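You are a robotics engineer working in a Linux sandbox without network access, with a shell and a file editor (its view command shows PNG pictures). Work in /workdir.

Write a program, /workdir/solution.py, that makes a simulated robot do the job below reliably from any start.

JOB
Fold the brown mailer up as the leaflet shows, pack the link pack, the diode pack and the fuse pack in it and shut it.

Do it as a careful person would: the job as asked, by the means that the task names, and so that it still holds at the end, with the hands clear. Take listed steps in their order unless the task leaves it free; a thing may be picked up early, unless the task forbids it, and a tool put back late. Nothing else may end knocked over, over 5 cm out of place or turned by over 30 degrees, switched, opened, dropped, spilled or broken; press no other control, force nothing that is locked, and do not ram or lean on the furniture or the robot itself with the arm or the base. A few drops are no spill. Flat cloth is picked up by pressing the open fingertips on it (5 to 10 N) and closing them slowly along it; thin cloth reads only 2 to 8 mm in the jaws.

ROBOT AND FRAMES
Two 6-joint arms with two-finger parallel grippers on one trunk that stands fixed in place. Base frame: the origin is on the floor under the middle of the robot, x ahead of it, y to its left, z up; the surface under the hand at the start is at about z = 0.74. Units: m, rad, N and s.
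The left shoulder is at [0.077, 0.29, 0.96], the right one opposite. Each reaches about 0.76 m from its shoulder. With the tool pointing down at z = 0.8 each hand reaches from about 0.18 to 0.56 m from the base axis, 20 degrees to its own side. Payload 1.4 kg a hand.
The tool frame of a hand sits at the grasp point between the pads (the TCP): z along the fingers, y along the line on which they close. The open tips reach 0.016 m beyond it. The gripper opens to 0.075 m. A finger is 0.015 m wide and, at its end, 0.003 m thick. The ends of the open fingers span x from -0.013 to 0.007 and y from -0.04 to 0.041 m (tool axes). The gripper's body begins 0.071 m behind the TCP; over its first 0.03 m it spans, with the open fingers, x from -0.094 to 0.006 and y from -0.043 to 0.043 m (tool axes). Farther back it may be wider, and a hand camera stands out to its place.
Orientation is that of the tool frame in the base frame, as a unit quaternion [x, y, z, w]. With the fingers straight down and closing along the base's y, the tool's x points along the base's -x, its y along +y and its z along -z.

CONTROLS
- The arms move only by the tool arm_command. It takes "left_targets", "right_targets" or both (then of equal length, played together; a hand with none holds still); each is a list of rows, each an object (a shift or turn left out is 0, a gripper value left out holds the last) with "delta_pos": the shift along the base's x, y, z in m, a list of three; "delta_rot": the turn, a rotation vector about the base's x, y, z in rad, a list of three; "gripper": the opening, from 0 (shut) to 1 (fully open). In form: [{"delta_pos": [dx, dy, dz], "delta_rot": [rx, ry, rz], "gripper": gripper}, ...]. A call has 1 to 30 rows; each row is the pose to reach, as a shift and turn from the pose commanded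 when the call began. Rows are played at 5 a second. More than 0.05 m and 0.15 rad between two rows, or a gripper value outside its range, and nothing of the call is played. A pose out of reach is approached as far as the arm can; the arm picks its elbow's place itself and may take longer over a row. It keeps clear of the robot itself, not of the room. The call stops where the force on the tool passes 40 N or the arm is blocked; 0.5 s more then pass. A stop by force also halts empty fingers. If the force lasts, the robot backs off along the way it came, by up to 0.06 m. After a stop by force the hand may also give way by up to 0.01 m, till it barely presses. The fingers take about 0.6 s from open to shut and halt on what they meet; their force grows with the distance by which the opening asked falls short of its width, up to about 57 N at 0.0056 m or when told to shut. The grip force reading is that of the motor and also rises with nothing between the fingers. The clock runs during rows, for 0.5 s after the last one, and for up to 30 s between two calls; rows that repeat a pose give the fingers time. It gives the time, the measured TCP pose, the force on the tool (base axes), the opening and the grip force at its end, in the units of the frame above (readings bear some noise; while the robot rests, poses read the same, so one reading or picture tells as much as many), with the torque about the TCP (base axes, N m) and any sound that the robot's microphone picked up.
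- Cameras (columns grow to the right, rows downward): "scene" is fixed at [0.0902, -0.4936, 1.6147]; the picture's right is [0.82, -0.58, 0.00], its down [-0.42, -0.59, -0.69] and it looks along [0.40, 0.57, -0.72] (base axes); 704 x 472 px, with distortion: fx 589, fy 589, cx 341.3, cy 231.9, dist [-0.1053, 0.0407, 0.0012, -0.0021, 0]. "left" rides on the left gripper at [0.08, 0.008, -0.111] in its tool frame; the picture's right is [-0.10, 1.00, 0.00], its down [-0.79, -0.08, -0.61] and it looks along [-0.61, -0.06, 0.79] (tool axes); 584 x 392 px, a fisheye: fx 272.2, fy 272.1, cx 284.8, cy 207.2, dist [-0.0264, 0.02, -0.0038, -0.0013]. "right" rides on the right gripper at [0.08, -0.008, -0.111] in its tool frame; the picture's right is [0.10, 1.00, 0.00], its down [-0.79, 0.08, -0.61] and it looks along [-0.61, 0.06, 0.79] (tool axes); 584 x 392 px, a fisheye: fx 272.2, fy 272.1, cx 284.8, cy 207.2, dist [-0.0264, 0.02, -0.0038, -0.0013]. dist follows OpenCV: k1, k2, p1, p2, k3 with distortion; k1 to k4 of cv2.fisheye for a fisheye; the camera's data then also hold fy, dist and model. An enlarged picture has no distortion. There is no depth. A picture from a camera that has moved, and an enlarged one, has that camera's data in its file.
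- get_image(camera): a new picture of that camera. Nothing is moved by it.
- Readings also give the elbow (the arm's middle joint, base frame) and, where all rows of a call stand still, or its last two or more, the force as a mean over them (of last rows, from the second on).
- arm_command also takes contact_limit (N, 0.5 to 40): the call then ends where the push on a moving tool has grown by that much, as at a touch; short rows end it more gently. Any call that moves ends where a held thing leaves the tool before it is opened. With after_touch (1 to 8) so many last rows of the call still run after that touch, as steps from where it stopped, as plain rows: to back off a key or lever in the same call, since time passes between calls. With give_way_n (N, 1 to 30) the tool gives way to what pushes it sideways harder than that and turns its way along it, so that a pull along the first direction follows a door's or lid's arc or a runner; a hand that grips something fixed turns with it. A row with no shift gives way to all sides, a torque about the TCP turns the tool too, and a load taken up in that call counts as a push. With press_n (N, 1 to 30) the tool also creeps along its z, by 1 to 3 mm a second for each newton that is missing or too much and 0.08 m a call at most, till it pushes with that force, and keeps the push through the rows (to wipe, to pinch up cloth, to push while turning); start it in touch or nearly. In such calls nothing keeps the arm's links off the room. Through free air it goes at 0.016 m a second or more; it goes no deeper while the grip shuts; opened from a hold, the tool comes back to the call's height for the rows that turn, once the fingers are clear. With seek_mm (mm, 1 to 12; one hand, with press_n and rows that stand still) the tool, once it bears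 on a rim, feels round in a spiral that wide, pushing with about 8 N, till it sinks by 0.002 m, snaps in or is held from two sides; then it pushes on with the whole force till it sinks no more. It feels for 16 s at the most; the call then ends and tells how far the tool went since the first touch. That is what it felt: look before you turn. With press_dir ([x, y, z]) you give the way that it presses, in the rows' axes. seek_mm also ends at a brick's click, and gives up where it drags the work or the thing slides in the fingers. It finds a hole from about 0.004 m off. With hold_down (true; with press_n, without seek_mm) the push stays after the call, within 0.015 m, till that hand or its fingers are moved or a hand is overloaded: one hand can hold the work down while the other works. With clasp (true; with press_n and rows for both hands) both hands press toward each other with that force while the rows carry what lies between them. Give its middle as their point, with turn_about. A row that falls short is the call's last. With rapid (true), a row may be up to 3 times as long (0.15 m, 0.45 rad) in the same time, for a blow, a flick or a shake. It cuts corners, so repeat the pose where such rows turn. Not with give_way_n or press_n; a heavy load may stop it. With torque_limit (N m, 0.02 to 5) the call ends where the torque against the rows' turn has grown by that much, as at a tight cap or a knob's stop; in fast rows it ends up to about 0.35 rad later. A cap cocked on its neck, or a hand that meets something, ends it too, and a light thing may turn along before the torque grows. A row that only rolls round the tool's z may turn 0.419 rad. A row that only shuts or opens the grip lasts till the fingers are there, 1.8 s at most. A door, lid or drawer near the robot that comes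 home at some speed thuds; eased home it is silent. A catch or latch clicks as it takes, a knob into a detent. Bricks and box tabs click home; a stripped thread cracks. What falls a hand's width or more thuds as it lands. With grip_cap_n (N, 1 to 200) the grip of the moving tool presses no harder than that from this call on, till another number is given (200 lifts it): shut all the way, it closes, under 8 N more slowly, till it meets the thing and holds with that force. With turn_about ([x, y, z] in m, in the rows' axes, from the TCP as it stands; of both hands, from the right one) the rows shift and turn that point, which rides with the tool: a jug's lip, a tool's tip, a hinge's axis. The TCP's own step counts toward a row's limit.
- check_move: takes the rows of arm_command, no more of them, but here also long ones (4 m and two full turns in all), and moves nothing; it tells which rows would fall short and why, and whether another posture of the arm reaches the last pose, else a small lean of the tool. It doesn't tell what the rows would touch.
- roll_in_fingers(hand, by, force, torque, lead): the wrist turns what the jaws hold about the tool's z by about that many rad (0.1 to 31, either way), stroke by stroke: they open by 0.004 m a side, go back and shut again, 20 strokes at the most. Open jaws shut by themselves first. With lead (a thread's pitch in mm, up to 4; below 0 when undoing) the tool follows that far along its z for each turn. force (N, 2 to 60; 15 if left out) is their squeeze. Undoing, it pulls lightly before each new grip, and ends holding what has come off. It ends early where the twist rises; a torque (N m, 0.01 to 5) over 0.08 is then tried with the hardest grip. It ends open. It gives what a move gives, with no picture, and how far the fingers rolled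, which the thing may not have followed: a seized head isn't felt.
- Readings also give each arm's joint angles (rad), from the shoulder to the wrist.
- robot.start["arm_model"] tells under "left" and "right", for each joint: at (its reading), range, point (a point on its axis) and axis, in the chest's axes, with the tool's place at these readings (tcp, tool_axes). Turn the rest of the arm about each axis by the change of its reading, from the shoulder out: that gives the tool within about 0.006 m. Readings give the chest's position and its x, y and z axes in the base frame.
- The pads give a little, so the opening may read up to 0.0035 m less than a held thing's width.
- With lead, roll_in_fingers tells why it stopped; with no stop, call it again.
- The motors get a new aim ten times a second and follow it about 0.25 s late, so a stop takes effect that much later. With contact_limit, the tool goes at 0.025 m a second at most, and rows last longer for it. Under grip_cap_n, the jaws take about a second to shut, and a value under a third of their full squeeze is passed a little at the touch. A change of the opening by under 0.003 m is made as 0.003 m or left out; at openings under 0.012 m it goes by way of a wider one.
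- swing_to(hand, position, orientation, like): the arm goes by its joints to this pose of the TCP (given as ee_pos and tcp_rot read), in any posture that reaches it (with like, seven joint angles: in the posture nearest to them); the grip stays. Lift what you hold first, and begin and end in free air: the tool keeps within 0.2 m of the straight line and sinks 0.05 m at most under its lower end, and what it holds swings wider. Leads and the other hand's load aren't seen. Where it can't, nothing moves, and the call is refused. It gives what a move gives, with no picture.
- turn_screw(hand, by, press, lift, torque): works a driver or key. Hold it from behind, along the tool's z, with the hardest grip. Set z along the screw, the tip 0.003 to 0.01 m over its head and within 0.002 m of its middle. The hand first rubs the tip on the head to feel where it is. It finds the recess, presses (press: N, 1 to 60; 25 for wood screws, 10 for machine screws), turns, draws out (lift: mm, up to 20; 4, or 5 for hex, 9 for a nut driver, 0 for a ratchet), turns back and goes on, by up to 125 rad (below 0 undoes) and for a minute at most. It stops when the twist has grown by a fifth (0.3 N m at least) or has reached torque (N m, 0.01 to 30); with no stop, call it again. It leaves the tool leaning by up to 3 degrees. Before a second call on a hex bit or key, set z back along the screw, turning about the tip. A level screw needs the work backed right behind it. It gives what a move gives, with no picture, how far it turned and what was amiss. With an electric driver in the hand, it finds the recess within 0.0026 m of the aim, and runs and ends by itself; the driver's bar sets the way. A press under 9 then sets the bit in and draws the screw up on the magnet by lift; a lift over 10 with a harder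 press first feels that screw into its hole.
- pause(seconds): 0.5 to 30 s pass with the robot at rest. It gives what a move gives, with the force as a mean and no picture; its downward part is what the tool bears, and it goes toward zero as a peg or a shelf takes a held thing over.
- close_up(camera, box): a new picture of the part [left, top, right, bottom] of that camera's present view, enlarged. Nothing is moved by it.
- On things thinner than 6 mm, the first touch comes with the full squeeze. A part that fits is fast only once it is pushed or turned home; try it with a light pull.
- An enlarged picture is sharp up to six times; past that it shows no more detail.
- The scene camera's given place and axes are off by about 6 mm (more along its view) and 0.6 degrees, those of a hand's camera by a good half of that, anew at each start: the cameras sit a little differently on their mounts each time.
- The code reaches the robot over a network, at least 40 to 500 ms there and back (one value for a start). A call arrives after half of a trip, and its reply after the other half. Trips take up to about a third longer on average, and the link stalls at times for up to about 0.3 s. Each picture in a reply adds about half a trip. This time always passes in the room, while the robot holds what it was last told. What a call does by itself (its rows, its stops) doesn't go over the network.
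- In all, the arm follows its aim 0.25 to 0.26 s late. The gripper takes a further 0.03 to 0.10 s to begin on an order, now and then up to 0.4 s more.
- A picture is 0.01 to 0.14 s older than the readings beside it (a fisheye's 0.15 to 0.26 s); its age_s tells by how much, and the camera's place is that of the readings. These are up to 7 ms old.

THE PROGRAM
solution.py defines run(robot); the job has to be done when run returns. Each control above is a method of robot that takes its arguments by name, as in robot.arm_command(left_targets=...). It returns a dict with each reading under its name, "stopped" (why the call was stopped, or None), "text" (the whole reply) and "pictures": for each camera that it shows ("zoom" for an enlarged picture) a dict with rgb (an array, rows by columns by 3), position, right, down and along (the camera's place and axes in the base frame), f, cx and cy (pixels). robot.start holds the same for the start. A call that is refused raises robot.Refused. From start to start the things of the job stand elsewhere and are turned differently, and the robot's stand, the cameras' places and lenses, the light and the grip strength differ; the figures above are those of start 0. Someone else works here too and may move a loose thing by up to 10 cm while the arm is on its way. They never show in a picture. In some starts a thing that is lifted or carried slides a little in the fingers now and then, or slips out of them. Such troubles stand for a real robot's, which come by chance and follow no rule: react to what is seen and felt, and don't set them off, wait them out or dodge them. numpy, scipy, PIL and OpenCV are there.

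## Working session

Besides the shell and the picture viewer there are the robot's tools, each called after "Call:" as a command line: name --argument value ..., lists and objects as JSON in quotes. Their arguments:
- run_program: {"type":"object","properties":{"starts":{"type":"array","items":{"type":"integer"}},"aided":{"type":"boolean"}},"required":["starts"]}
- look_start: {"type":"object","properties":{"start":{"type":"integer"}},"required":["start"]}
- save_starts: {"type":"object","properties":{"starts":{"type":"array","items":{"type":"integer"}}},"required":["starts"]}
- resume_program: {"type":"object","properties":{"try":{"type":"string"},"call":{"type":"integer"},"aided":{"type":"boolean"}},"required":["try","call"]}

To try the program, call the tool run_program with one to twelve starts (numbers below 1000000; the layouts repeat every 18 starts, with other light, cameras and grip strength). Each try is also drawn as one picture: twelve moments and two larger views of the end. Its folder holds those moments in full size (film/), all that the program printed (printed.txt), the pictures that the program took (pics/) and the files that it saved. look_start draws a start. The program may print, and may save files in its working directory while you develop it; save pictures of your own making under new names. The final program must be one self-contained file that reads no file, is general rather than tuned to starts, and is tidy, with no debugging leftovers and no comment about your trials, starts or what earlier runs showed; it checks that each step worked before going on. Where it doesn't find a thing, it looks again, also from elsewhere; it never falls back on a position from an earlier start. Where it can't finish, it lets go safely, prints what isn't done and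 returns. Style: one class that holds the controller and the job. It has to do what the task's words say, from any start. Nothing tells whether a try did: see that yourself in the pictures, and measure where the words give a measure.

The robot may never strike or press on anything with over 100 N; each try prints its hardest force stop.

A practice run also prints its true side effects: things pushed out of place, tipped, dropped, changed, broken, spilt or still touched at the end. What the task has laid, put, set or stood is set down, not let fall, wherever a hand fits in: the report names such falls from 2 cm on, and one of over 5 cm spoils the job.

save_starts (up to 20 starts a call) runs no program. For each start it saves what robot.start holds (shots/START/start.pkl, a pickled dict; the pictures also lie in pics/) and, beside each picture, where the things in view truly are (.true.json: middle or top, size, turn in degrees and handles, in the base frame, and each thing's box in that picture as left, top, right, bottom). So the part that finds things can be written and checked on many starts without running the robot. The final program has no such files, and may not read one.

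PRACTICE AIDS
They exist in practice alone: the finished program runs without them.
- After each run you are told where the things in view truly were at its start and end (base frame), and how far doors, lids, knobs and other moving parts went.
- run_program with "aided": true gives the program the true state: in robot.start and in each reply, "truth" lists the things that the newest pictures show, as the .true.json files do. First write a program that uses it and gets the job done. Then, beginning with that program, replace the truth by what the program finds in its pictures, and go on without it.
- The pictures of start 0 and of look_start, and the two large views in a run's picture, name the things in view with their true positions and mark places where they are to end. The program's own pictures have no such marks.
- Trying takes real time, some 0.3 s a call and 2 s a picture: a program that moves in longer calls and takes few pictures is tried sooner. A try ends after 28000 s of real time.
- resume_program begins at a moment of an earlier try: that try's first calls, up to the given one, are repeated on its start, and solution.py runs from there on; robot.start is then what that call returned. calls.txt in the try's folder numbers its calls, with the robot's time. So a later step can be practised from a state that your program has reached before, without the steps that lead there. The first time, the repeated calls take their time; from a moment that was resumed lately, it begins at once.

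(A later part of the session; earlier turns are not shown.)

```bash
cd /workdir; cat dev/lib.py dev/core.py dev/shape.py
```

```text
import pickle, time
import numpy as np, cv2
from PIL import Image
from scipy.spatial.transform import Rotation as Rot
np.set_printoptions(precision=4, suppress=True, linewidth=200)
D = np.pi / 180
def rv(v): return Rot.from_rotvec(v).as_matrix()
def rx(a): return rv([a * D, 0, 0])
def ry(a): return rv([0, a * D, 0])
def rz(a): return rv([0, 0, a * D])
def log(R): return Rot.from_matrix(R).as_rotvec()
DOWN = np.diag([-1., 1, -1])
def pose(p, R=np.eye(3)):
    T = np.eye(4); T[:3, :3] = R; T[:3, 3] = p; return T
def inv(T): return pose(-T[:3, :3].T @ T[:3, 3], T[:3, :3].T)
def ap(T, P): return np.asarray(P, float) @ T[:3, :3].T + T[:3, 3]
def blend(A, B, s):
    return pose(A[:3, 3] + s * (B[:3, 3] - A[:3, 3]), rv(s * log(B[:3, :3] @ A[:3, :3].T)) @ A[:3, :3])
HANDS = ('left', 'right')
Q0 = np.array([0, 0, np.pi / 2, np.pi / 2, np.pi / 2, 0])
LO = np.array([-2.583, -1.5359, .0349, -1.5359, .0349, -2.0595]); HI = np.array([3.019, 2.0595, 3.0543, 1.5359, 3.1067, 2.0595])
def chain(h):
    s = 1 if h == 'left' else -1
    P = np.array([[.06, 0, -.0409], [.08, 0, 0], [.08, 0, .264], [.325, 0, .324], [.3645, 0, .25], [.325, 0, .2146], [.281, 0, .0837]]) + [0, .3 * s, .96]
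    A = np.array([[0, 0, -s], [0, 1, 0], [0, 1, 0], [0, 1, 0], [s, 0, 0], [0, 0, s]], float)
    return P, A
def rod(a, t):
    K = np.array([[0, -a[2], a[1]], [a[2], 0, -a[0]], [-a[1], a[0], 0]])
    return np.eye(3) + np.sin(t) * K + (1 - np.cos(t)) * K @ K
def fk(h, q, full=False):
    P, A = chain(h); R = DOWN.copy()
    for i in range(6):
        M = rod(A[i], q[i] - Q0[i])
        P[i + 1:] = (P[i + 1:] - P[i]) @ M.T + P[i]; A[i + 1:] = A[i + 1:] @ M.T; R = M @ R
    T = pose(P[6], R)
    return (T, P, A) if full else T
def jac(P, A): return np.vstack([np.cross(A, P[6] - P[:6]).T, A.T])
def ik(h, T, q=None):
    s = 1 if h == 'left' else -1
    w = ap(T, [-.044, 0, -.1663]) - [.06, .3 * s, .96]; az = np.arctan2(w[1], w[0])
    M = rod([0, 0, 1], -az) @ T[:3, :3] @ DOWN; phi = np.arctan2(M[0, 2], M[2, 2])
    r, z = np.hypot(w[0], w[1]) + .074 * np.sin(phi) - .02, w[2] + .074 * np.cos(phi); a, b = .264, np.hypot(.245, .06)
    c = (r * r + z * z - a * a - b * b) / (2 * a * b); e = np.arccos(np.clip(c, -1, 1))
    q2 = np.arctan2(r, z) - np.arctan2(b * np.sin(e), a + b * np.cos(e)); q3 = e + np.arctan2(.06, .245)
    q = np.array([-s * az, q2, q3, phi - q2 - q3 + np.pi, np.pi / 2 - s * np.arcsin(np.clip(M[1, 2], -1, 1)), s * np.arctan2(M[1, 0], M[1, 1])])
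    return np.clip(q, LO, HI), max((LO - q).max(), (q - HI).max(), c - 1)
def campose(p): return pose(p['position'], Rot.from_matrix(np.array([p['right'], p['down'], p['along']]).T).as_matrix())
def project(p, P, C=None):
    C = campose(p) if C is None else C
    X = ap(inv(C), P); x = X[..., :2] / X[..., 2:]
    m = p.get('model'); r2 = (x ** 2).sum(-1, keepdims=True)
    if m == 'fisheye':
        k = p['dist']; rho = np.linalg.norm(X[..., :2], axis=-1, keepdims=True) + 1e-12; t = np.arctan2(rho, X[..., 2:])
        x = X[..., :2] / rho * t * (1 + k[0] * t ** 2 + k[1] * t ** 4 + k[2] * t ** 6 + k[3] * t ** 8)
    elif m == 'radial':
        k1, k2, p1, p2, k3 = p['dist']; a, b = x[..., :1], x[..., 1:]
        x = x * (1 + k1 * r2 + k2 * r2 ** 2 + k3 * r2 ** 3) + np.concatenate([2 * p1 * a * b + p2 * (r2 + 2 * a * a), p1 * (r2 + 2 * b * b) + 2 * p2 * a * b], -1)
    return x * [p['f'], p.get('fy', p['f'])] + [p['cx'], p['cy']]
class Base:
    def __init__(s, robot):
        s.robot = robot; s.r = robot.start; s.T = {}; s.n = 0; s.log = []; s.truth = {}
        s.take(robot.start)
        s.cmd = {h: s.T[h].copy() for h in HANDS}
        s.grip = {h: min(1, s.r[h + '_grip_width'] / .075) for h in HANDS}
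    def take(s, r):
        if 'left_ee_pos' in r:
            s.r = r
            for h in HANDS: s.T[h] = pose(r[h + '_ee_pos'], Rot.from_quat(r[h + '_tcp_rot']).as_matrix())
        for t in r.get('truth', []): s.truth[t['name'].replace('brown mailer ', '')] = t
        s.seen = [t['name'].replace('brown mailer ', '') for t in r.get('truth', [])]
        s.last = r
        return r
    def note(s, tag=''):
        s.log.append(dict(tag=tag, cmd={h: s.cmd[h].copy() for h in HANDS}, read={k: v for k, v in s.r.items() if k not in ('pictures', 'truth', 'text', 'arm_model')}, truth=dict(s.truth), seen=list(s.seen)))
    def save(s): pickle.dump(s.log, open('log.pkl', 'wb'))
    def q(s, h): return np.delete(s.r[h + '_joint angles'], 2)
    def swing(s, h, T):
        q, e = ik(h, T)
        r = s.take(s.robot.swing_to(hand=h, position=T[:3, 3].tolist(), orientation=Rot.from_matrix(T[:3, :3]).as_quat().tolist(), like=np.insert(q, 2, 0).tolist()))
        s.cmd[h] = T.copy(); return r
    def go(s, left=None, right=None, step=.03, turn=.12, hold=0, **kw):
        """keys: list of pose or (pose, grip); both lists the same length"""
        keys = {h: k for h, k in zip(HANDS, (left, right)) if k is not None}
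        keys = {h: (k if isinstance(k, list) else [k]) for h, k in keys.items()}
        keys = {h: [x if isinstance(x, tuple) else (x, None) for x in k] for h, k in keys.items()}
        rows = {h: [] for h in keys}; cur = {h: s.cmd[h] for h in keys}
        for i in range(len(next(iter(keys.values())))):
            n = 1
            for h in keys:
                B = keys[h][i][0]
                n = max(n, int(np.ceil(np.linalg.norm(B[:3, 3] - cur[h][:3, 3]) / step)), int(np.ceil(np.linalg.norm(log(B[:3, :3] @ cur[h][:3, :3].T)) / turn)))
            for h in keys:
                B, g = keys[h][i]
                rows[h] += [(blend(cur[h], B, (j + 1) / n), g) for j in range(n)]; cur[h] = B
        for h in keys: rows[h] += [rows[h][-1]] * hold
        N = len(next(iter(rows.values())))
        for a in range(0, N, 30):
            args = {}
            for h in keys:
                C = s.cmd[h]; L = []
                for T, g in rows[h][a:a + 30]:
                    row = dict(delta_pos=(T[:3, 3] - C[:3, 3]).tolist(), delta_rot=log(T[:3, :3] @ C[:3, :3].T).tolist())
                    if g is not None: row['gripper'] = float(g); s.grip[h] = g
                    L.append(row)
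                args[h + '_targets'] = L
            r = s.take(s.robot.arm_command(**args, **kw))
            for h in keys: s.cmd[h] = rows[h][a:a + 30][-1][0]
            if any('out of reach' in k for k in r): r['stopped'] = 'SHORT ' + str([v for k, v in r.items() if 'out of reach' in k])
            if r['stopped']:
                print('STOPPED', r['stopped'])
                for h in HANDS: s.cmd[h] = s.T[h].copy()
                break
        return r
    def pic(s, cam, name=None, box=None):
        r = s.take(s.robot.close_up(camera=cam, box=[int(b) for b in box]) if box is not None else s.robot.get_image(camera=cam))
        p = r['pictures']['zoom' if box is not None else cam]
        if name:
            Image.fromarray(p['rgb']).save(name + '.png')
            pickle.dump(dict(p, read={k: v for k, v in s.r.items() if k not in ('pictures', 'truth')}, truth=r.get('truth'), cmd=s.cmd), open(name + '.pkl', 'wb'))
        return p
    def zoom(s, P, half, name=None):
        sc = s.scene
        c = project(sc, np.array(P)); w = half * sc['f'] / np.linalg.norm(np.array(P) - sc['position'])
        return s.pic('scene', name, [max(0, c[0] - w * 1.45), max(0, c[1] - w), min(703, c[0] + w * 1.45), min(471, c[1] + w)])
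    def show(s, tag='', hands=HANDS):
        for h in hands:
            E = s.T[h][:3, 3] - s.cmd[h][:3, 3]
            print(f"{tag} t={s.r['t']} {h[0]} p={s.T[h][:3,3]} err={np.round(E*1000,1)} rerr={np.round(log(s.T[h][:3,:3]@s.cmd[h][:3,:3].T)/D,1)} F={s.r[h+'_contact_force']} w={s.r[h+'_grip_width']}")
    def angles(s, tag=''):
        print(tag, {''.join(w[0] for w in n.split()) if ' ' in n else n: t['now'] for n, t in s.truth.items() if 'now' in t and n in s.seen}, [s.truth['brown mailer'][k] for k in ('centre', 'yaw', 'tilt')])
    def boxpose(s):
        m = s.truth['brown mailer']; return pose([m['centre'][0], m['centre'][1], .74], rz(m['yaw'] + 90))
DEAD = np.array([.006, .028, .015, .014, .015, .014]); BIAS = np.array([0, .004, .002, .001, 0, 0])
LASH = np.array([.0033, .0012, 0, .002, .0014, .0008]); FLEX = np.array([0, .0009, .001, .008, .005, 0])
KP = np.array([80., 80, 80, 10, 10, 10])
TIP = np.array([.001, 0, .016])
def grav(T, P, A):
    m = [(1.2, (P[1] + P[2]) / 2, 2), (1.0, (P[2] + P[3]) / 2, 3), (.4, P[3], 3), (.4, P[4], 4), (.35, P[5], 5), (.5, ap(T, [-.044, 0, -.09]), 6)]
    return np.array([sum(-9.81 * w * (A[j, 0] * (c - P[j])[1] - A[j, 1] * (c - P[j])[0]) for w, c, n in m if n > j) for j in range(6)])
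def hand(p, yaw=0, tx=0, ty=0, at=TIP):
    """tool pose with point `at` at p; fingers lean toward +X by tx and toward +Y by ty; camera towards 180+yaw"""
    R = rv(np.array([ty, -tx, 0]) * D) @ rz(yaw) @ DOWN
    return pose(np.array(p, float) - R @ at, R)
class Core(Base):
    def __init__(s, robot, state=None):
        Base.__init__(s, robot)
        s.off = {h: np.zeros(6) for h in HANDS}; s.qc = {h: s.q(h) for h in HANDS}
        s.aim = {h: s.T[h].copy() for h in HANDS}; s.qa = {h: s.q(h) for h in HANDS}; s.sg = {h: np.zeros(6) for h in HANDS}; s.push = {h: np.zeros(3) for h in HANDS}
        s.marks = {}
        if state: s.__dict__.update(state)
        else: s.scene = {k: v for k, v in robot.start['pictures']['scene'].items() if k != 'rgb'}
    def take(s, r):
        if r is not s.robot.start: s.n += 1; open('text.txt', 'a').write(f'=== {s.n} {r.get("stopped")}\n' + r.get('text', '') + '\n')
        return Base.take(s, r)
    def snap(s):
        STATES[s.n] = pickle.dumps({k: v for k, v in s.__dict__.items() if k not in ('robot', 'last', 'log', 'r')} | {'r': {k: v for k, v in s.r.items() if k not in ('pictures', 'truth', 'text', 'arm_model')}})
    def mark(s, name=''): s.snap(); print('MARK', name, s.n)
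    def qtrue(s, h):
        q = s.q(h); return q + s.off[h] + FLEX * grav(*fk(h, q, True)) - LASH * np.tanh((s.qc[h] - q) / .004)
    def true(s, h): return fk(h, s.qtrue(h))
    def tip(s, h, at=TIP): return ap(inv(s.B) @ s.true(h), at)
    def load(s, h):
        q = s.q(h); T, P, A = fk(h, q, True); e = s.qc[h] - q + BIAS
        tau = KP * np.sign(e) * np.maximum(0, np.abs(e) - DEAD); J = np.cross(A, ap(T, TIP) - P[:6])
        w = 1 / (KP * DEAD)
        return s.B[:3, :3].T @ np.linalg.lstsq(J * w[:, None], tau * w, rcond=None)[0]
    def jump(s, h, T):
        T = s.B @ T; q, e = ik(h, T); assert e < 1e-3, ('unreachable', h, q, e)
        s.qc[h] = q - s.off[h] - FLEX * grav(*fk(h, q, True)); s.swing(h, fk(h, s.qc[h]))
        s.qa[h] = s.qtrue(h); s.aim[h] = fk(h, s.qa[h]); s.sg[h] = np.zeros(6); s.push[h] = np.zeros(3)
    def move(s, left=None, right=None, step=.012, turn=.08, hold=1, **kw):
        keys = {h: k if isinstance(k, list) else [k] for h, k in zip(HANDS, (left, right)) if k is not None}
        keys = {h: [(tuple(x) + (None, None))[:3] if isinstance(x, tuple) else (x, None, None) for x in k] for h, k in keys.items()}
        rows = {h: [] for h in keys}
        for i in range(len(next(iter(keys.values())))):
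            goal = {h: s.B @ keys[h][i][0] for h in keys}
            n = max(max(int(np.ceil(np.linalg.norm(goal[h][:3, 3] - s.aim[h][:3, 3]) / step)), int(np.ceil(np.linalg.norm(log(goal[h][:3, :3] @ s.aim[h][:3, :3].T)) / turn)), 1) for h in keys)
            n = max([n] + [int(np.ceil(np.linalg.norm(s.B[:3, :3] @ np.array(keys[h][i][2], float) - s.push[h]) / 4)) for h in keys if keys[h][i][2] is not None])
            for h in keys:
                _, g, f = keys[h][i]; f = s.push[h] if f is None else s.B[:3, :3] @ np.array(f, float)
                for j in range(n):
                    u = (j + 1) / n
                    T = blend(pose(ap(s.aim[h], TIP), s.aim[h][:3, :3]), pose(ap(goal[h], TIP), goal[h][:3, :3]), u) @ pose(-TIP)
                    q, e = ik(h, T, s.qa[h]); F, P, A = fk(h, q, True)
                    assert e < 0, ('IK short', h, round(e, 4), q, ap(inv(s.B) @ T, TIP))
                    s.sg[h] = np.clip(s.sg[h] + (q - s.qa[h]) / .002, -1, 1); s.qa[h] = q
                    tau = np.cross(A, ap(F, TIP) - P[:6]) @ (s.push[h] + u * (f - s.push[h]))
                    qc = np.clip(q - s.off[h] - FLEX * grav(F, P, A) + (DEAD + LASH) * s.sg[h] - BIAS + tau / KP, LO + .01, HI - .01)
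                    rows[h].append((fk(h, qc), g)); s.qc[h] = qc
                s.aim[h] = goal[h]; s.push[h] = f
        r = s.go(**rows, step=.049, turn=.149, hold=hold, **kw)
        if r['stopped']:
            for h in HANDS: s.qc[h] = s.q(h); s.qa[h] = s.qtrue(h); s.aim[h] = s.true(h); s.push[h] = np.zeros(3)
        s.snap()
        if r['stopped'] and 'contact_limit' not in kw: s.tell('STOP'); raise SystemExit
        return r
    def tell(s, tag='', hands=HANDS, parts=None):
        s.snap(); out = f"#{s.n} {tag:8s}"
        for h in hands:
            out += f" {h[0]} tip={np.round(s.tip(h)*1000,1)} e={np.round((s.tip(h)-ap(inv(s.B)@s.aim[h],TIP))*1000,1)} F={np.round(s.load(h),1)} w={s.r[h+'_grip_width']*1000:.1f},{s.r[h+'_finger_force']}"
        m = s.truth.get('brown mailer')
        if m:
            X = inv(s.B) @ s.boxpose()
            out += f" box={np.round(X[:2,3]*1000).astype(int)},{log(X[:3,:3])[2]/D:.0f},t{m['tilt']}"
        out += ' ' + ' '.join(f"{''.join(w[0] for w in n.split()) if ' ' in n else n}={t['now']:.0f}" for n, t in s.truth.items() if 'now' in t and n in s.seen and abs(t['now']) > .5)
        print(' '.join(out.split()).replace('[ ', '['))
    def shot(s, name, p=(0, 0, .03), half=.11): return s.zoom(ap(s.B, p), half, name)
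STATES = {}
def run(robot):
    try: main(robot)
    except SystemExit: pass
    finally: pickle.dump(STATES, open('states.pkl', 'wb'))
def stiff(s, h):
    T, P, A = fk(h, s.qa[h], True); J = np.cross(A, ap(T, TIP) - P[:6]) @ s.B[:3, :3]
    return np.linalg.inv(J.T @ (J / KP[:, None]))
def err(s, h): return ap(inv(s.B) @ s.aim[h], TIP) - s.tip(h)
def need(s, h, gain=1.): return s.B[:3, :3].T @ s.push[h] + gain * s.stiff(h) @ s.err(h)
Core.stiff = stiff; Core.err = err; Core.need = need
def _m(p): return [(x, -y) for x, y in p[::-1]]
def _sym(p): return p + _m(p)
_ear = [(59.5, 100), (119, 100), (117.5, 126), (103, 152.5), (64, 152.5), (59.5, 148)]
_wing = [(123, 92), (223, 92), (204, 147), (168, 147), (145, 131), (130, 115), (124, 100)]
PANELS = {'floor': (None, None, None, _sym([(56.5, 103), (-56.5, 103)])),
          'fw': ('floor', (-56.5, 0), (0, 1), _sym([(-56.5, 100), (-121.5, 100)])),
          'bw': ('floor', (56.5, 0), (0, -1), _sym([(121.8, 100), (56.5, 100)])),
          'lid': ('bw', (121.8, 0), (0, -1), _sym([(230.5, 92), (121.8, 92)])),
          'tuck': ('lid', (230.5, 0), (0, -1), _sym([(288.5, 67.5), (285.8, 77.5), (278.5, 84.8), (268.5, 87.5), (230.5, 87.5)]))}
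for _s, _k in ((1, 'l'), (-1, 'r')):
    _f = (lambda p: p) if _s > 0 else _m
    PANELS[_k + 'fe'] = ('fw', (0, 100 * _s), (_s, 0), _f([(-x, y) for x, y in _ear[::-1]]))
    PANELS[_k + 'be'] = ('bw', (0, 100 * _s), (_s, 0), _f(_ear))
    PANELS[_k + 'ow'] = ('floor', (0, 103.2 * _s), (_s, 0), _f([(-57.5, 103.2), (57.5, 103.2), (57.5, 168.3), (-57.5, 168.3)]))
    PANELS[_k + 'wt'] = (_k + 'ow', (0, 168.3 * _s), (_s, 0), _f([(-54, 168.3), (54, 168.3), (54, 175), (-54, 175)]))
    PANELS[_k + 'iw'] = (_k + 'wt', (0, 175 * _s), (_s, 0), _f([(-54, 175), (54, 175), (51, 237.5), (-51, 237.5)]))
    PANELS[_k + 'lw'] = ('lid', (0, 92 * _s), (_s, 0), _f(_wing))
def frames(ang):
    F = {}
    for n, (par, piv, ax, poly) in PANELS.items():
        if par is None: F[n] = np.eye(4); continue
        c = np.array([piv[0], piv[1], 1.5]) / 1000; R = rod([*ax, 0], ang.get(n, 0) * D)
        F[n] = F[par] @ pose(c - R @ c, R)
    return F
def corners(n, z=1.5): return np.array([(x, y, z) for x, y in PANELS[n][3]]) / 1000
def on(ang, n, x, y, z=1.5): return ap(frames(ang)[n], np.array([x, y, z]) / 1000)
```

```bash
cd /workdir; cat dev/steps.py dev/e16.py dev/e17.py dev/cal_0.py dev/b.sh dev/r.py; cat dev/e14.py
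```

```text
Z=np.array([0,0,1.])
def up(T,z): return pose([0,0,z])@T
def back(T,d): return T@pose([0,0,-d])
def face(F,x,y,ang,flip):
    z=np.array([np.cos(ang*D),np.sin(ang*D),0]); yy=np.array([0,0,flip]); R=np.c_[np.cross(yy,z),yy,z]
    return F@pose(np.array([x,y,1.5])/1000-R@TIP,R)
def fix(s):
    s.B=s.boxpose()@s.dB
def pinch(s,h,P,out,rho,width,yaw,tx=0,ty=0,first=None,gap=.01):
    P=np.array(P); axis=np.cross(out,Z); side=-np.sign(hand(P,yaw,tx,ty)[:3,1]@out); edge=P@out+width
    toe=lambda w:np.array([.001,side*(w/2+.001),.016])
    def G(a,w):
        R=rod(axis,a*D); return pose(P-R@P,R)@hand(P,yaw,tx,ty,toe(w))
    s.move(**{h:(first or [])+[(up(G(4,.075),.05),1)]},step=.035,turn=.13,hold=0)
    s.move(**{h:(up(G(4,.075),.008),1)},hold=0); s.tell('over',[h])
    s.move(**{h:[(G(4,.075),1,[0,0,-2])]*2+[(G(4,.075),1,[0,0,-14])]},step=.004,hold=0); s.tell('press',[h])
    P[:2]=s.tip(h,toe(.075))[:2]; w=min(.075,edge+gap-P@out-.001); print(P,w)
    s.move(**{h:[(G(4,w),w/.075)]*2+[(G(-2.5,w),w/.075,[0,0,-22])]},hold=1,grip_cap_n=20); s.tell('set',[h])
    s.move(**{h:(G(-2.5,edge-P@out),0)},hold=4,grip_cap_n=10); s.tell('shut',[h])
    w=s.r[h+'_grip_width']
    s.move(**{h:[(G(a,w),0) for a in np.linspace(0,rho,5)]},turn=.08); s.tell('roll',[h]); s.shot('roll',P,.09)
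    s.move(**{h:[(G(rho,.075),1)]*4+[(G(rho,.075),1,[0,0,0]),(up(back(G(rho,.075),.02),.035),1)]},hold=0,step=.02); s.tell('rest',[h])
def hold(s,h,T,first=None,F=15):
    s.move(**{h:(first or [])+[(up(T,.06),0)]},step=.035,turn=.13,hold=0,grip_cap_n=20)
    s.move(**{h:[(up(T,.008),0),(up(T,.004),0),(T,0,[0,0,-2]),(T,0,[0,0,-F])]},step=.015,hold=0); s.tell('hold',[h])
def lift(s,h,more=()):
    T=inv(s.B)@s.aim[h]
    s.move(**{h:[(T,None,[0,0,0]),up(T,.07)]+list(more)},step=.03,turn=.13,hold=0)
def drag(s,x,y):
    X=inv(s.B)@pose([x,y,.74]); H={h:hand([0,k*.135,.003],0,10,-k*10) for h,k in zip(HANDS,(1,-1))}
    for h in HANDS: s.jump(h,up(H[h],.08))
    s.move(**{h:[(up(H[h],.008),0),(up(H[h],.004),0),(H[h],0,[0,0,-2]),(H[h],0,[0,0,-6])] for h in HANDS},step=.015); s.tell('on')
    f={h:(X@H[h]-H[h])[:3,3] for h in HANDS}; f={h:2.4*f[h]/np.linalg.norm(f[h])-6*Z for h in HANDS}
    s.move(**{h:[(H[h],0,f[h]),(X@H[h],0,f[h]),(X@H[h],0,-6*Z)] for h in HANDS},step=.006); s.tell('dragged')
    s.move(**{h:[(X@H[h],0,0*Z),(up(X@H[h],.1),0)] for h in HANDS},step=.03,hold=0); s.tell('off')
    if type(s.robot).__name__=='Fake': s.truth['brown mailer'].update(centre=[x,y,.741],yaw=-90)
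def wing(a,b,g): return face(frames({'bw':a,'lid':b,'rlw':g})['rlw'],170,-112,108,1)
def backwall(s,a0):
    T=wing(a0-2,0,30); d=np.array([.1,1,0])
    s.move(right=[(pose(-.07*d+.03*Z)@T,1),(pose(-.05*d)@T,1)],step=.035,turn=.13,hold=0); s.move(right=(T,1),hold=1); s.tell('round',['right'])
    s.move(right=(T,0),hold=4,grip_cap_n=200); s.tell('grip',['right'])
    hold(s,'left',hand([-.03,.06,.003],-80,15,-20))
    push=lambda a,f,g=3:ry(-a)@[-g,0,f]
    for a,b,g,f in[(70,0,15,1.9),(90,0,5,2.3),(110,0,-3,2.6)]:
        s.move(right=(wing(a,b,g),0,push(a,f))); s.tell(f'a{a}',['right'])
    lift(s,'left',[hand([-.06,.24,.16],-40,15,-20)])
    for a,b,g,f in[(125,-8,-7,3.2),(137,-17,-10,4),(147,-28,-12,5.5)]:
        s.move(right=(wing(a,b,g),0,push(a,f))); s.tell(f'a{a}',['right'])
    s.move(right=(wing(147,-28,-12),0,s.need('right')),hold=2); s.tell('more',['right'])
    s.move(right=[(wing(120,-20,-8),0,push(120,2)),(wing(87,-10,-3),0,push(87,0,2))]); s.tell('back',['right'])
    T=wing(87,-10,-3); s.move(right=[(T,.5,[0,0,0])]*3+[(back(T,.06),.5)],step=.02); s.tell('free',['right'])
def main(robot):
    s=begin(robot); s.dB=pose([-.001,0,0]); fix(s)
    pinch(s,'right',[.052,-.121,.003],[1,0,0],62,.066,90,0,0,gap=.004); fix(s)
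    s.move(right=(hand([.06,-.2,.16],45,0,30),1),step=.035,turn=.13,hold=0)
    backwall(s,30); s.shot('b',half=.2)
def main(robot):
    s=begin(robot); h='right'; P=np.array([.053,-.118,.003]); out=[1,0,0]; yaw=90
    axis=np.cross(out,Z); side=-np.sign(hand(P,yaw)[:3,1]@out)
    def G(a,w):
        R=rod(axis,a*D); return pose(P-R@P,R)@hand(P,yaw,0,0,np.array([.001,side*(w/2+.001),.016]))
    s.pic('right','a')
    s.move(**{h:[(G(-3,.075),1,[0,0,-2]),(G(-3,.075),1,[0,0,-22])]},step=.004); s.tell('press',[h]); s.pic('right','b'); s.shot('sb',(.09,-.118,0),.06)
    s.move(**{h:(G(-3,.07),.85)},hold=3,grip_cap_n=10); s.tell('shut',[h]); s.pic('right','c')
    s.move(**{h:(G(-3,.065),.7)},hold=3,grip_cap_n=10); s.tell('shut',[h]); s.pic('right','d'); s.shot('sd',(.09,-.118,0),.06)
def begin(robot):
    s=Core(robot)
    s.B=s.boxpose()@pose([-.0029,-.0006,0])
    s.off={'left':np.array([-0.0112, -0.0121, 0.0047, 0.0009, -0.0279, -0.0542]),'right':np.array([-0.0047, -0.0032, -0.0054, 0.0194, 0.0073, -0.0238])}
    return s
#!/bin/bash
cat /workdir/dev/lib.py "$@" > /workdir/solution.py; python3 -m py_compile /workdir/solution.py
#!/usr/bin/env python3
"""r.py RUN MARK files... : build a solution.py that resumes from a marked state"""
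import sys,pickle,base64,zlib,glob
if sys.argv[2].isdigit(): f=glob.glob(f'/workdir/runs/{sys.argv[1]}*/states.pkl')[0]; raw=pickle.load(open(f,'rb'))[int(sys.argv[2])]
else: f=glob.glob(f'/workdir/runs/{sys.argv[1]}*/state_{sys.argv[2]}.pkl')[0]; raw=open(f,'rb').read()
st=pickle.loads(raw)
src=''.join(open('/workdir/dev/'+x).read() for x in ['lib.py','core.py','shape.py'])
src+=f"import base64,zlib\nSTATE=pickle.loads(zlib.decompress(base64.b64decode({base64.b64encode(zlib.compress(raw))!r})))\ndef begin(robot): return Core(robot,STATE)\n"
src+=''.join(open(x).read() for x in sys.argv[3:])
open('/workdir/solution.py','w').write(src); print('try',f.split('/')[-2],'call',st['n'])
def main(robot):
    s=begin(robot)
    s.B=s.boxpose()@pose([-.0022,.0014,0],rv([0,0,.0129]))
    w=.045; at=np.array([.001,w/2,.016]); g=w/.075
    P=lambda a,d=0,h=.048:hand(ap(pose([-.0565,0,.0015],ry(a-90)),[-.0015-d,-.045,h]),90,0,22,at)
    H=lambda z:hand([.035,.06,z],-90,0,-36)
    s.move(left=(hand([-.04,.1,.13],-90,0,-36),0),step=.03); s.move(left=[H(.1),H(.012)],step=.025); s.move(left=(H(.003),0,[0,0,-18]),step=.004,hold=2); s.tell('hold',['left'])
    s.move(right=[(pose([0,0,.07])@P(78,.008),g),(P(78,.008),g)],step=.025); s.tell('at',['right'])
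    F=np.zeros(3); cur=78
    for a in [90,105,120,135,150,150]:
        F=ry(a-cur)@(s.need('right') if cur>78 else F)+ry(a-90)@[.12*(a-cur),0,0]
        s.move(right=[(P((a+cur)/2),g),(P(a),g,F)],step=.006); s.tell(f'p{a}',['right']); print('   ',np.round(F,1),end=''); cur=a
    s.move(left=[(H(.003),0,[0,0,0]),(H(.05),0)],step=.02); s.tell('alone',['right'])
    for a in [162,162,150,140,130,120,110,100,85]:
        F=ry(a-cur)@s.need('right')+ry(a-90)@[.2*(a-cur),0,0]
        if a<cur: F=np.array([0,0,-min(14,np.linalg.norm(F))]) if a>105 else np.zeros(3)
        s.move(right=(P(a),g,F),step=.004); s.tell(f'p{a}',['right']); print('   ',np.round(F,1),end=''); cur=a
    s.move(right=pose([0,0,.07])@P(85),step=.02); s.tell('free',['right'])
```

```bash
cd /workdir; cat runs/024_start0/printed.txt; ls runs/024_start0 runs/024_start0/film; cat dev/dry.py; cat dev/plan.py; cat dev/st.py
```

```text
#14 over r tip=[88.9 -122.2 14.9] e=[-1.5 -1.2 1.2] F=[0.1 -0. -0.4] w=74.9,0.0 box=[1 0],0,t0
#15 press r tip=[86.2 -121.3 1.7] e=[-4.2 -0.3 -3.9] F=[0.5 -0.4 -10.1] w=74.6,0.0 box=[1 0],0,t0
[ 0.0478 -0.1215  0.003 ] 0.07323623593249046
#16 set r tip=[86.4 -121.4 -3.5] e=[1. 0.1 -4.8] F=[-0.6 0.4 -17.1] w=74.2,0.1 box=[1 1],0,t0
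#17 shut r tip=[83.7 -121.6 -2. ] e=[-0.1 -0.2 -3.4] F=[0.1 0.8 -14.1] w=63.4,14.2 box=[2 0],0,t0
#18 roll r tip=[53. -120.2 8.5] e=[-10.1 1.3 -23.4] F=[-1.8 -1.2 -14.3] w=19.8,0.0 box=[-1 1],1,t0 fw=17 bw=8 lid=-1
#20 rest r tip=[50.1 -115.9 87. ] e=[1.9 5.6 5.6] F=[-0.8 -0.5 -0.5] w=74.9,0.1 box=[0 1],1,t7 fw=17 bw=8
#23 round r tip=[150.3 -107.9 64.8] e=[-1.7 1.4 1.2] F=[0.1 -0. 0.1] w=74.9,0.1 box=[1 0],0,t7 bw=8 lid=-1
#24 grip r tip=[156.4 -106.6 64. ] e=[4.3 2.7 0.4] F=[0. 0. 0.] w=0.0,44.3 box=[1 0],0,t7 bw=8 lid=-1
#26 hold l tip=[-38.7 62.9 3.1] e=[-8.7 2.9 0.1] F=[3.5 -1.3 -20.2] w=0.0,44.0 box=[0 0],0,t0 fw=17 bw=8 lid=-1
#27 a70 r tip=[69.5 -112. 94.6] e=[-20.9 -0.7 -15.4] F=[0.5 0.5 0.6] w=0.0,43.7 box=[0 0],0,t0 fw=17 bw=8
#28 a90 r tip=[36.2 -114.4 97.7] e=[-18.5 -2.5 -17.3] F=[0.1 0.2 1. ] w=0.0,43.7 box=[0 0],0,t0 fw=17 bw=8
#29 a110 r tip=[1.6 -116.7 91.1] e=[-17.1 -4.8 -17.4] F=[0.5 0.8 -0.1] w=0.0,44.0 box=[0 0],0,t0 fw=17 bw=8
#31 a125 r tip=[-17.2 -119. 79.3] e=[-16.5 -7.2 -19.7] F=[0.4 0.3 -0.1] w=0.0,43.6 box=[1 0],0,t7 fw=17 bw=8
#32 a137 r tip=[-28.4 -121.9 65.5] e=[-16.1 -10.2 -24.1] F=[-0. 0.3 -0.7] w=0.0,43.8 box=[1 0],0,t7 fw=17 bw=8
#33 a147 r tip=[-37.4 -123.4 53. ] e=[-19.4 -11.8 -28.3] F=[-0.5 -0.4 -0.1] w=0.0,43.7 box=[1 0],0,t7 fw=17 bw=8
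#34 more r tip=[-22.8 -115.7 64.4] e=[-4.8 -4.1 -16.8] F=[-0.3 -0.2 0.9] w=0.0,43.7 box=[1 0],0,t7 fw=17 bw=8
#35 back r tip=[70.1 -115.9 101.1] e=[-1.7 -4. -12.3] F=[-0.2 -0.6 1.3] w=0.0,43.5 box=[1 0],0,t7 bw=8 lid=-1
#36 free r tip=[80.8 -170. 129.4] e=[2. -1.1 -1.4] F=[-0.2 -0.1 0.1] w=38.1,0.1 box=[1 0],0,t7
runs/024_start0:
b.pkl
b.png
calls.txt
film
film.png
pics
printed.txt
roll.pkl
roll.png
solution.py
states.pkl
text.txt

runs/024_start0/film:
00_0s.png
01_5s.png
02_16s.png
03_23s.png
04_30s.png
05_36s.png
06_51s.png
07_58s.png
08_65s.png
09_73s.png
10_84s.png
11_84s.png
"""offline helpers: fake robot, clearance, viewer"""
import sys,json,os
exec(open('/workdir/dev/lib.py').read()); exec(open('/workdir/dev/core.py').read()); exec(open('/workdir/dev/shape.py').read())
from scipy.spatial import ConvexHull
def boxpts(x0,x1,y0,y1,z0,z1): return np.array([(x,y,z) for x in(x0,x1) for y in(y0,y1) for z in(z0,z1)])
def cyl(a,b,r):
    a=np.array(a,float);b=np.array(b,float);d=(b-a)/np.linalg.norm(b-a);u=np.cross(d,[.3,.5,.81]);u/=np.linalg.norm(u);v=np.cross(d,u)
    c=np.array([r*(np.cos(t)*u+np.sin(t)*v) for t in np.arange(10)*np.pi/5]); return np.vstack([a+c,b+c])
def toolparts(g):
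    w=.0375*g; out=[]
    for sg in(1,-1):
        lv=[(.016,-.005,.003),(-.01,-.027,.007),(-.035,-.05,.018),(-.052,-.085,.026),(-.066,-.094,.026)]
        for a,b in zip(lv,lv[1:]):
            out.append(np.array([(x,sg*(w+y),z) for z,x0,t in(a,b) for x in(x0,.007) for y in(0,t)]))
    out+=[boxpts(-.094,.007,-.043,.043,-.087,-.066),boxpts(-.091,-.072,-.015,.015,-.107,-.087),cyl([-.044,0,-.087],[-.044,0,-.2],.0285),cyl([-.02,0,-.121],[.08,0,-.121],.005),boxpts(.073,.101,-.016,.016,-.135,-.107)]
    return out
def armparts(h,q,g):
    T,P,A=fk(h,q,True); sg=1 if h=='left' else -1; o=A[4]*sg
    up=rod(A[2],-np.arctan2(.06,.245)*-1)@(P[3]-P[2]); up/=np.linalg.norm(up)
    return [ap(T,p) for p in toolparts(g)]+[cyl(P[4]-.008*o,P[4]+.057*o,.034),cyl(P[3]-.035*A[3],P[3]+.035*A[3],.035),cyl(P[3],P[3]-.25*up,.033),cyl(P[2]-.04*A[2],P[2]+.04*A[2],.04),cyl(P[1],P[2],.035)]
def cloud(parts,step=.008):
    out=[]
    for p in parts:
        for tri in p[ConvexHull(p).simplices]:
            n=int(max(np.linalg.norm(tri-np.roll(tri,1,0),axis=1))/step)+1
            w=np.array([(i,j,n-i-j) for i in range(n+1) for j in range(n+1-i)])/n; out.append(w@tri)
    out=np.vstack(out); return out[np.unique(np.round(out/(step*.6)).astype(int),axis=0,return_index=True)[1]]
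from scipy.spatial import cKDTree
_tc={}
def toolcloud(g,step=.003):
    k=(round(g,2),step)
    if k not in _tc: _tc[k]=cloud(toolparts(g),step)
    return _tc[k]
def armcloud(h,q,g):
    parts=armparts(h,q,g)[-5:]; c=[]
    for p in parts:
        for t in np.linspace(0,1,max(2,int(np.linalg.norm(p[0]-p[10])/.02))): c.append(p[:10]*(1-t)+p[10:]*t)
        c.append([p[:10].mean(0),p[10:].mean(0)])
    return np.vstack([ap(fk(h,q),toolcloud(g,.012))]+c)
def gap(ql,qr,gl=0,gr=0): return cKDTree(armcloud('left',ql,gl)).query(armcloud('right',qr,gr))[0].min()
def paneldist(T,g,ang):
    """distance tool(T in box frame) to each panel surface, mm"""
    C=ap(T,toolcloud(g)); F=frames(ang); out={}
    for n in PANELS:
        X=ap(inv(F[n]),C); poly=corners(n)[:,:2]; e=np.roll(poly,-1,0)-poly; nr=np.c_[e[:,1],-e[:,0]]/np.linalg.norm(e,axis=1)[:,None]
        nr*=np.sign(((poly-poly.mean(0))*nr).sum(1))[:,None]
        d=(X[:,:2]@nr.T-(poly*nr).sum(1)).max(1); dz=np.abs(X[:,2]-.0015)-.0015
        out[n]=1000*(np.hypot(np.maximum(d,0),np.maximum(dz,0))+np.minimum(np.maximum(d,dz),0)).min()
    return out
def render(B,ang,arms,views=((180,25),(-90,15),(180,89)),size=420,half=.2,ctr=(0,0,.08),label=''):
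    solids=[]
    F=frames(ang)
    for n in PANELS: solids.append((ap(F[n],np.vstack([corners(n,0),corners(n,3)])),(200,150,90)))
    for h,(q,g) in arms.items():
        for p in armparts(h,q,g)[:-2]: solids.append((ap(inv(B),p),(90,110,200) if h=='left' else (200,90,90)))
    ims=[]
    for az,el in views:
        d=-np.array([np.cos(el*D)*np.cos(az*D),np.cos(el*D)*np.sin(az*D),np.sin(el*D)]); r=np.cross(d,[0,0,1]);r/=np.linalg.norm(r);dn=np.cross(d,r)
        im=np.full((size,size,3),235,np.uint8); zb=np.full((size,size),9.); k=size/2/half
        for p,col in solids:
            H=ConvexHull(p); X=(p-ctr)@np.c_[r,dn,d]; uv=X[:,:2]*k+size/2
            for sim,eq in zip(H.simplices,H.equations):
                c=eq[:3]@d
                if c>-1e-3: continue
                t=uv[sim]; x0,y0=np.clip(np.floor(t.min(0)).astype(int),0,size); x1,y1=np.clip(np.ceil(t.max(0)).astype(int)+1,0,size)
                if x1<=x0 or y1<=y0: continue
                m=np.zeros((y1-y0,x1-x0),np.uint8); cv2.fillConvexPoly(m,np.round((t-[x0,y0])*16).astype(np.int32),1,shift=4)
                yy,xx=np.mgrid[y0:y1,x0:x1]; z=np.clip(X[sim[0],2]-((xx-t[0,0])*(eq[:3]@r)+(yy-t[0,1])*(eq[:3]@dn))/k/c,X[sim,2].min(),X[sim,2].max())
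                w=(m>0)&(z<zb[y0:y1,x0:x1]); zb[y0:y1,x0:x1][w]=z[w]; im[y0:y1,x0:x1][w]=np.array(col)*(.7+.3*(eq[:3]@[-.5,.3,.81]))
        e=(np.abs(cv2.Laplacian(zb,cv2.CV_64F))>.004); im[e]=im[e]//2
        cv2.putText(im,label,(4,14),0,.45,(0,0,0)); ims.append(im)
    return np.hstack(ims)
class Refused(Exception): pass
class Fake:
    Refused=Refused
    def __init__(s,n,truth=None):
        s.start=pickle.load(open(f'/workdir/shots/{n}/start.pkl','rb')); T={}
        for c in['scene','left','right']:
            for t in json.load(open(f'/workdir/shots/{n}/pics/000_{c}.true.json'))['things']: T[t['name']]=t
        s.truth=list(T.values()); s.start['truth']=s.truth; s.q={h:np.delete(s.start[h+'_joint angles'],2) for h in HANDS}; s.c={h:fk(h,s.q[h]) for h in HANDS}; s.qc=dict(s.q); s.g={h:1 for h in HANDS}; s.t=0; s.warned=-9
    def reply(s):
        r=dict(stopped=None,text='',t=round(s.t,1),truth=s.truth,pictures={})
        for h in HANDS:
            T=fk(h,s.q[h]); r.update({h+'_ee_pos':T[:3,3].tolist(),h+'_tcp_rot':Rot.from_matrix(T[:3,:3]).as_quat().tolist(),h+'_joint angles':np.insert(s.q[h],2,0).tolist(),h+'_grip_width':s.g[h]*.075,h+'_contact_force':[0,0,0],h+'_wrist_torque':[0,0,0],h+'_finger_force':0})
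        return r
    def goto(s,h,T):
        s.qc[h],e=ik(h,T,s.qc[h]); s.q[h]=np.clip(s.q[h],s.qc[h]+BIAS-DEAD,s.qc[h]+BIAS+DEAD)
        if e>-.02: print('  !! unreachable',h,s.qc[h])
        c=np.vstack(armparts(h,s.qc[h],s.g[h])[:-2]); d=np.maximum(c[:,0]-.16,c[:,2]-.87).min()
        if d<.005 and s.t-s.warned>2: s.warned=s.t; print(f'  !! deck {h} {d*1000:.0f} t={s.t:.1f}')
    def check(s):
        g=gap(s.q['left'],s.q['right'],s.g['left'],s.g['right'])
        if g<.02: print(f'  !! arm gap {g*1000:.0f} t={s.t:.1f}')
    def swing_to(s,hand,position,orientation,like=None):
        s.c[hand]=pose(position,Rot.from_quat(orientation).as_matrix()); s.qc[hand]=np.delete(like,2); s.goto(hand,s.c[hand]); s.t+=2; s.check(); return s.reply()
    def arm_command(s,left_targets=None,right_targets=None,**kw):
        rows={h:x for h,x in zip(HANDS,(left_targets,right_targets)) if x}; c0=dict(s.c); N=len(next(iter(rows.values())))
        for i in range(N):
            for h in rows:
                r=rows[h][i]; T=pose(c0[h][:3,3]+r['delta_pos'],rv(r['delta_rot'])@c0[h][:3,:3])
                assert np.linalg.norm(T[:3,3]-s.c[h][:3,3])<=.05 and np.linalg.norm(log(T[:3,:3]@s.c[h][:3,:3].T))<=.15
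                s.c[h]=T; s.goto(h,T); s.g[h]=r.get('gripper',s.g[h])
            s.t+=.2
            if i%4==3 or i==N-1: s.check()
        s.t+=.8; return s.reply()
    def pause(s,seconds): s.t+=seconds; return s.reply()
    def get_image(s,camera): r=s.reply(); r['pictures']={camera:s.start['pictures'][camera]}; return r
    def close_up(s,camera,box): r=s.reply(); r['pictures']={'zoom':s.start['pictures'][camera]}; return r
if __name__=='__main__':
    os.makedirs('/tmp/dry',exist_ok=True); os.chdir('/tmp/dry')
    ns={}; exec(open('/workdir/solution.py').read(),ns); f=Fake(int(sys.argv[1]))
    if len(sys.argv)<3: ns['Core'].tell=lambda *a,**k:None
    st=ns.get('STATE')
    if st: f.q={h:np.delete(st['r'][h+'_joint angles'],2) for h in HANDS}; f.qc=dict(st['qc']); f.c=dict(st['cmd']); f.g=dict(st['grip']); f.truth=list(st['truth'].values()); f.start=dict(f.reply(),pictures=f.start['pictures'])
    ns['run'](f); print('dry ok, t=',round(f.t))
src=open('/workdir/dev/dry.py').read(); exec(src[:src.index("if __name__")])
import itertools
_pn={}
for n in PANELS:
    poly=corners(n)[:,:2]; e=np.roll(poly,-1,0)-poly; nr=np.c_[e[:,1],-e[:,0]]/np.linalg.norm(e,axis=1)[:,None]
    nr*=np.sign(((poly-poly.mean(0))*nr).sum(1))[:,None]; _pn[n]=(nr,(poly*nr).sum(1))
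def pdist(C,F,n):
    X=ap(inv(F[n]),C); nr,c=_pn[n]; d=(X[:,:2]@nr.T-c).max(1); dz=np.abs(X[:,2]-.0015)-.0015
    return 1000*(np.hypot(np.maximum(d,0),np.maximum(dz,0))+np.minimum(np.maximum(d,dz),0))
def BOX(x,y,yaw=0): return pose([x,y,.74],rz(yaw))
def reach(h,T,B,g=0):
    """joint margin (rad), deck margin (mm), arm-to-table (mm), q"""
    q,e=ik(h,B@T); m=min(-e,2.75-q[2]+.1); c=np.vstack(armparts(h,q,g)[:-2])
    return m,1000*np.maximum(c[:,0]-.165,c[:,2]-.875).min(),1000*(c[-68:,2].min()-.74),q
def clear(T,g,ang,skip=(),near=.03,step=.006):
    """(distance to panels, name), table height of non-tip parts"""
    L=toolcloud(g,step); C=ap(T,L); F=frames(ang); far=L[:,2]<.016-near; best=(999,'')
    for n in PANELS:
        d=pdist(C[far] if n in skip else C,F,n).min(); best=min(best,(round(d),n))
    return best,1000*C[L[:,2]<-.04,2].min()
def face(F,x,y,ang,flip):
    """grip on a panel at flat point x,y (mm), fingers pointing along flat direction ang (deg); tip at that point"""
    z=np.array([np.cos(ang*D),np.sin(ang*D),0]); yy=np.array([0,0,flip]); R=np.c_[np.cross(yy,z),yy,z]
    return F@pose(np.array([x,y,1.5])/1000-R@TIP,R)
def worst(h,Ts,Bs,g=0):
    r=np.array([reach(h,T,BOX(*B),g)[:3] for T in Ts for B in Bs]); return r.min(0)
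def summary(h,Ts,Bs,g=0):
    out=[]
    for B in Bs:
        r=np.array([reach(h,T,BOX(*B),g)[:3] for T in Ts]); out.append(f"{r[:,0].min():5.2f}"+('d%d'%r[:,1].min() if r[:,1].min()<8 else '')+('t%d'%r[:,2].min() if r[:,2].min()<25 else ''))
    return ' '.join(f'{o:9s}' for o in out)
def score(h,Ts,Bs,g=0):
    r=worst(h,Ts,Bs,g); return min(r[0],(r[1]-0)/100,(r[2]-15)/100)
def pinch(P,axis,rho,yaw,tx,ty,w,side):
    T=hand(P,yaw,tx,ty,at=np.array([.001,side*w/2,.016])); R=rod(axis,rho*D); return pose(P-R@P,R)@T
import sys,glob
exec(open('/workdir/dev/lib.py').read()); exec(open('/workdir/dev/core.py').read())
S=pickle.load(open(glob.glob(f'/workdir/runs/{sys.argv[1]}*/states.pkl')[0],'rb'))
for n,raw in S.items():
    s=pickle.loads(raw)
    if not int(sys.argv[3])<=n<=int(sys.argv[4]): continue
    h=sys.argv[2]; q=np.delete(s['r'][h+'_joint angles'],2)
    print(n,s['r']['t'],np.round(q,2),np.round((s['qc'][h]-q)*1000).astype(int),s['r'][h+'_contact_force'])
```

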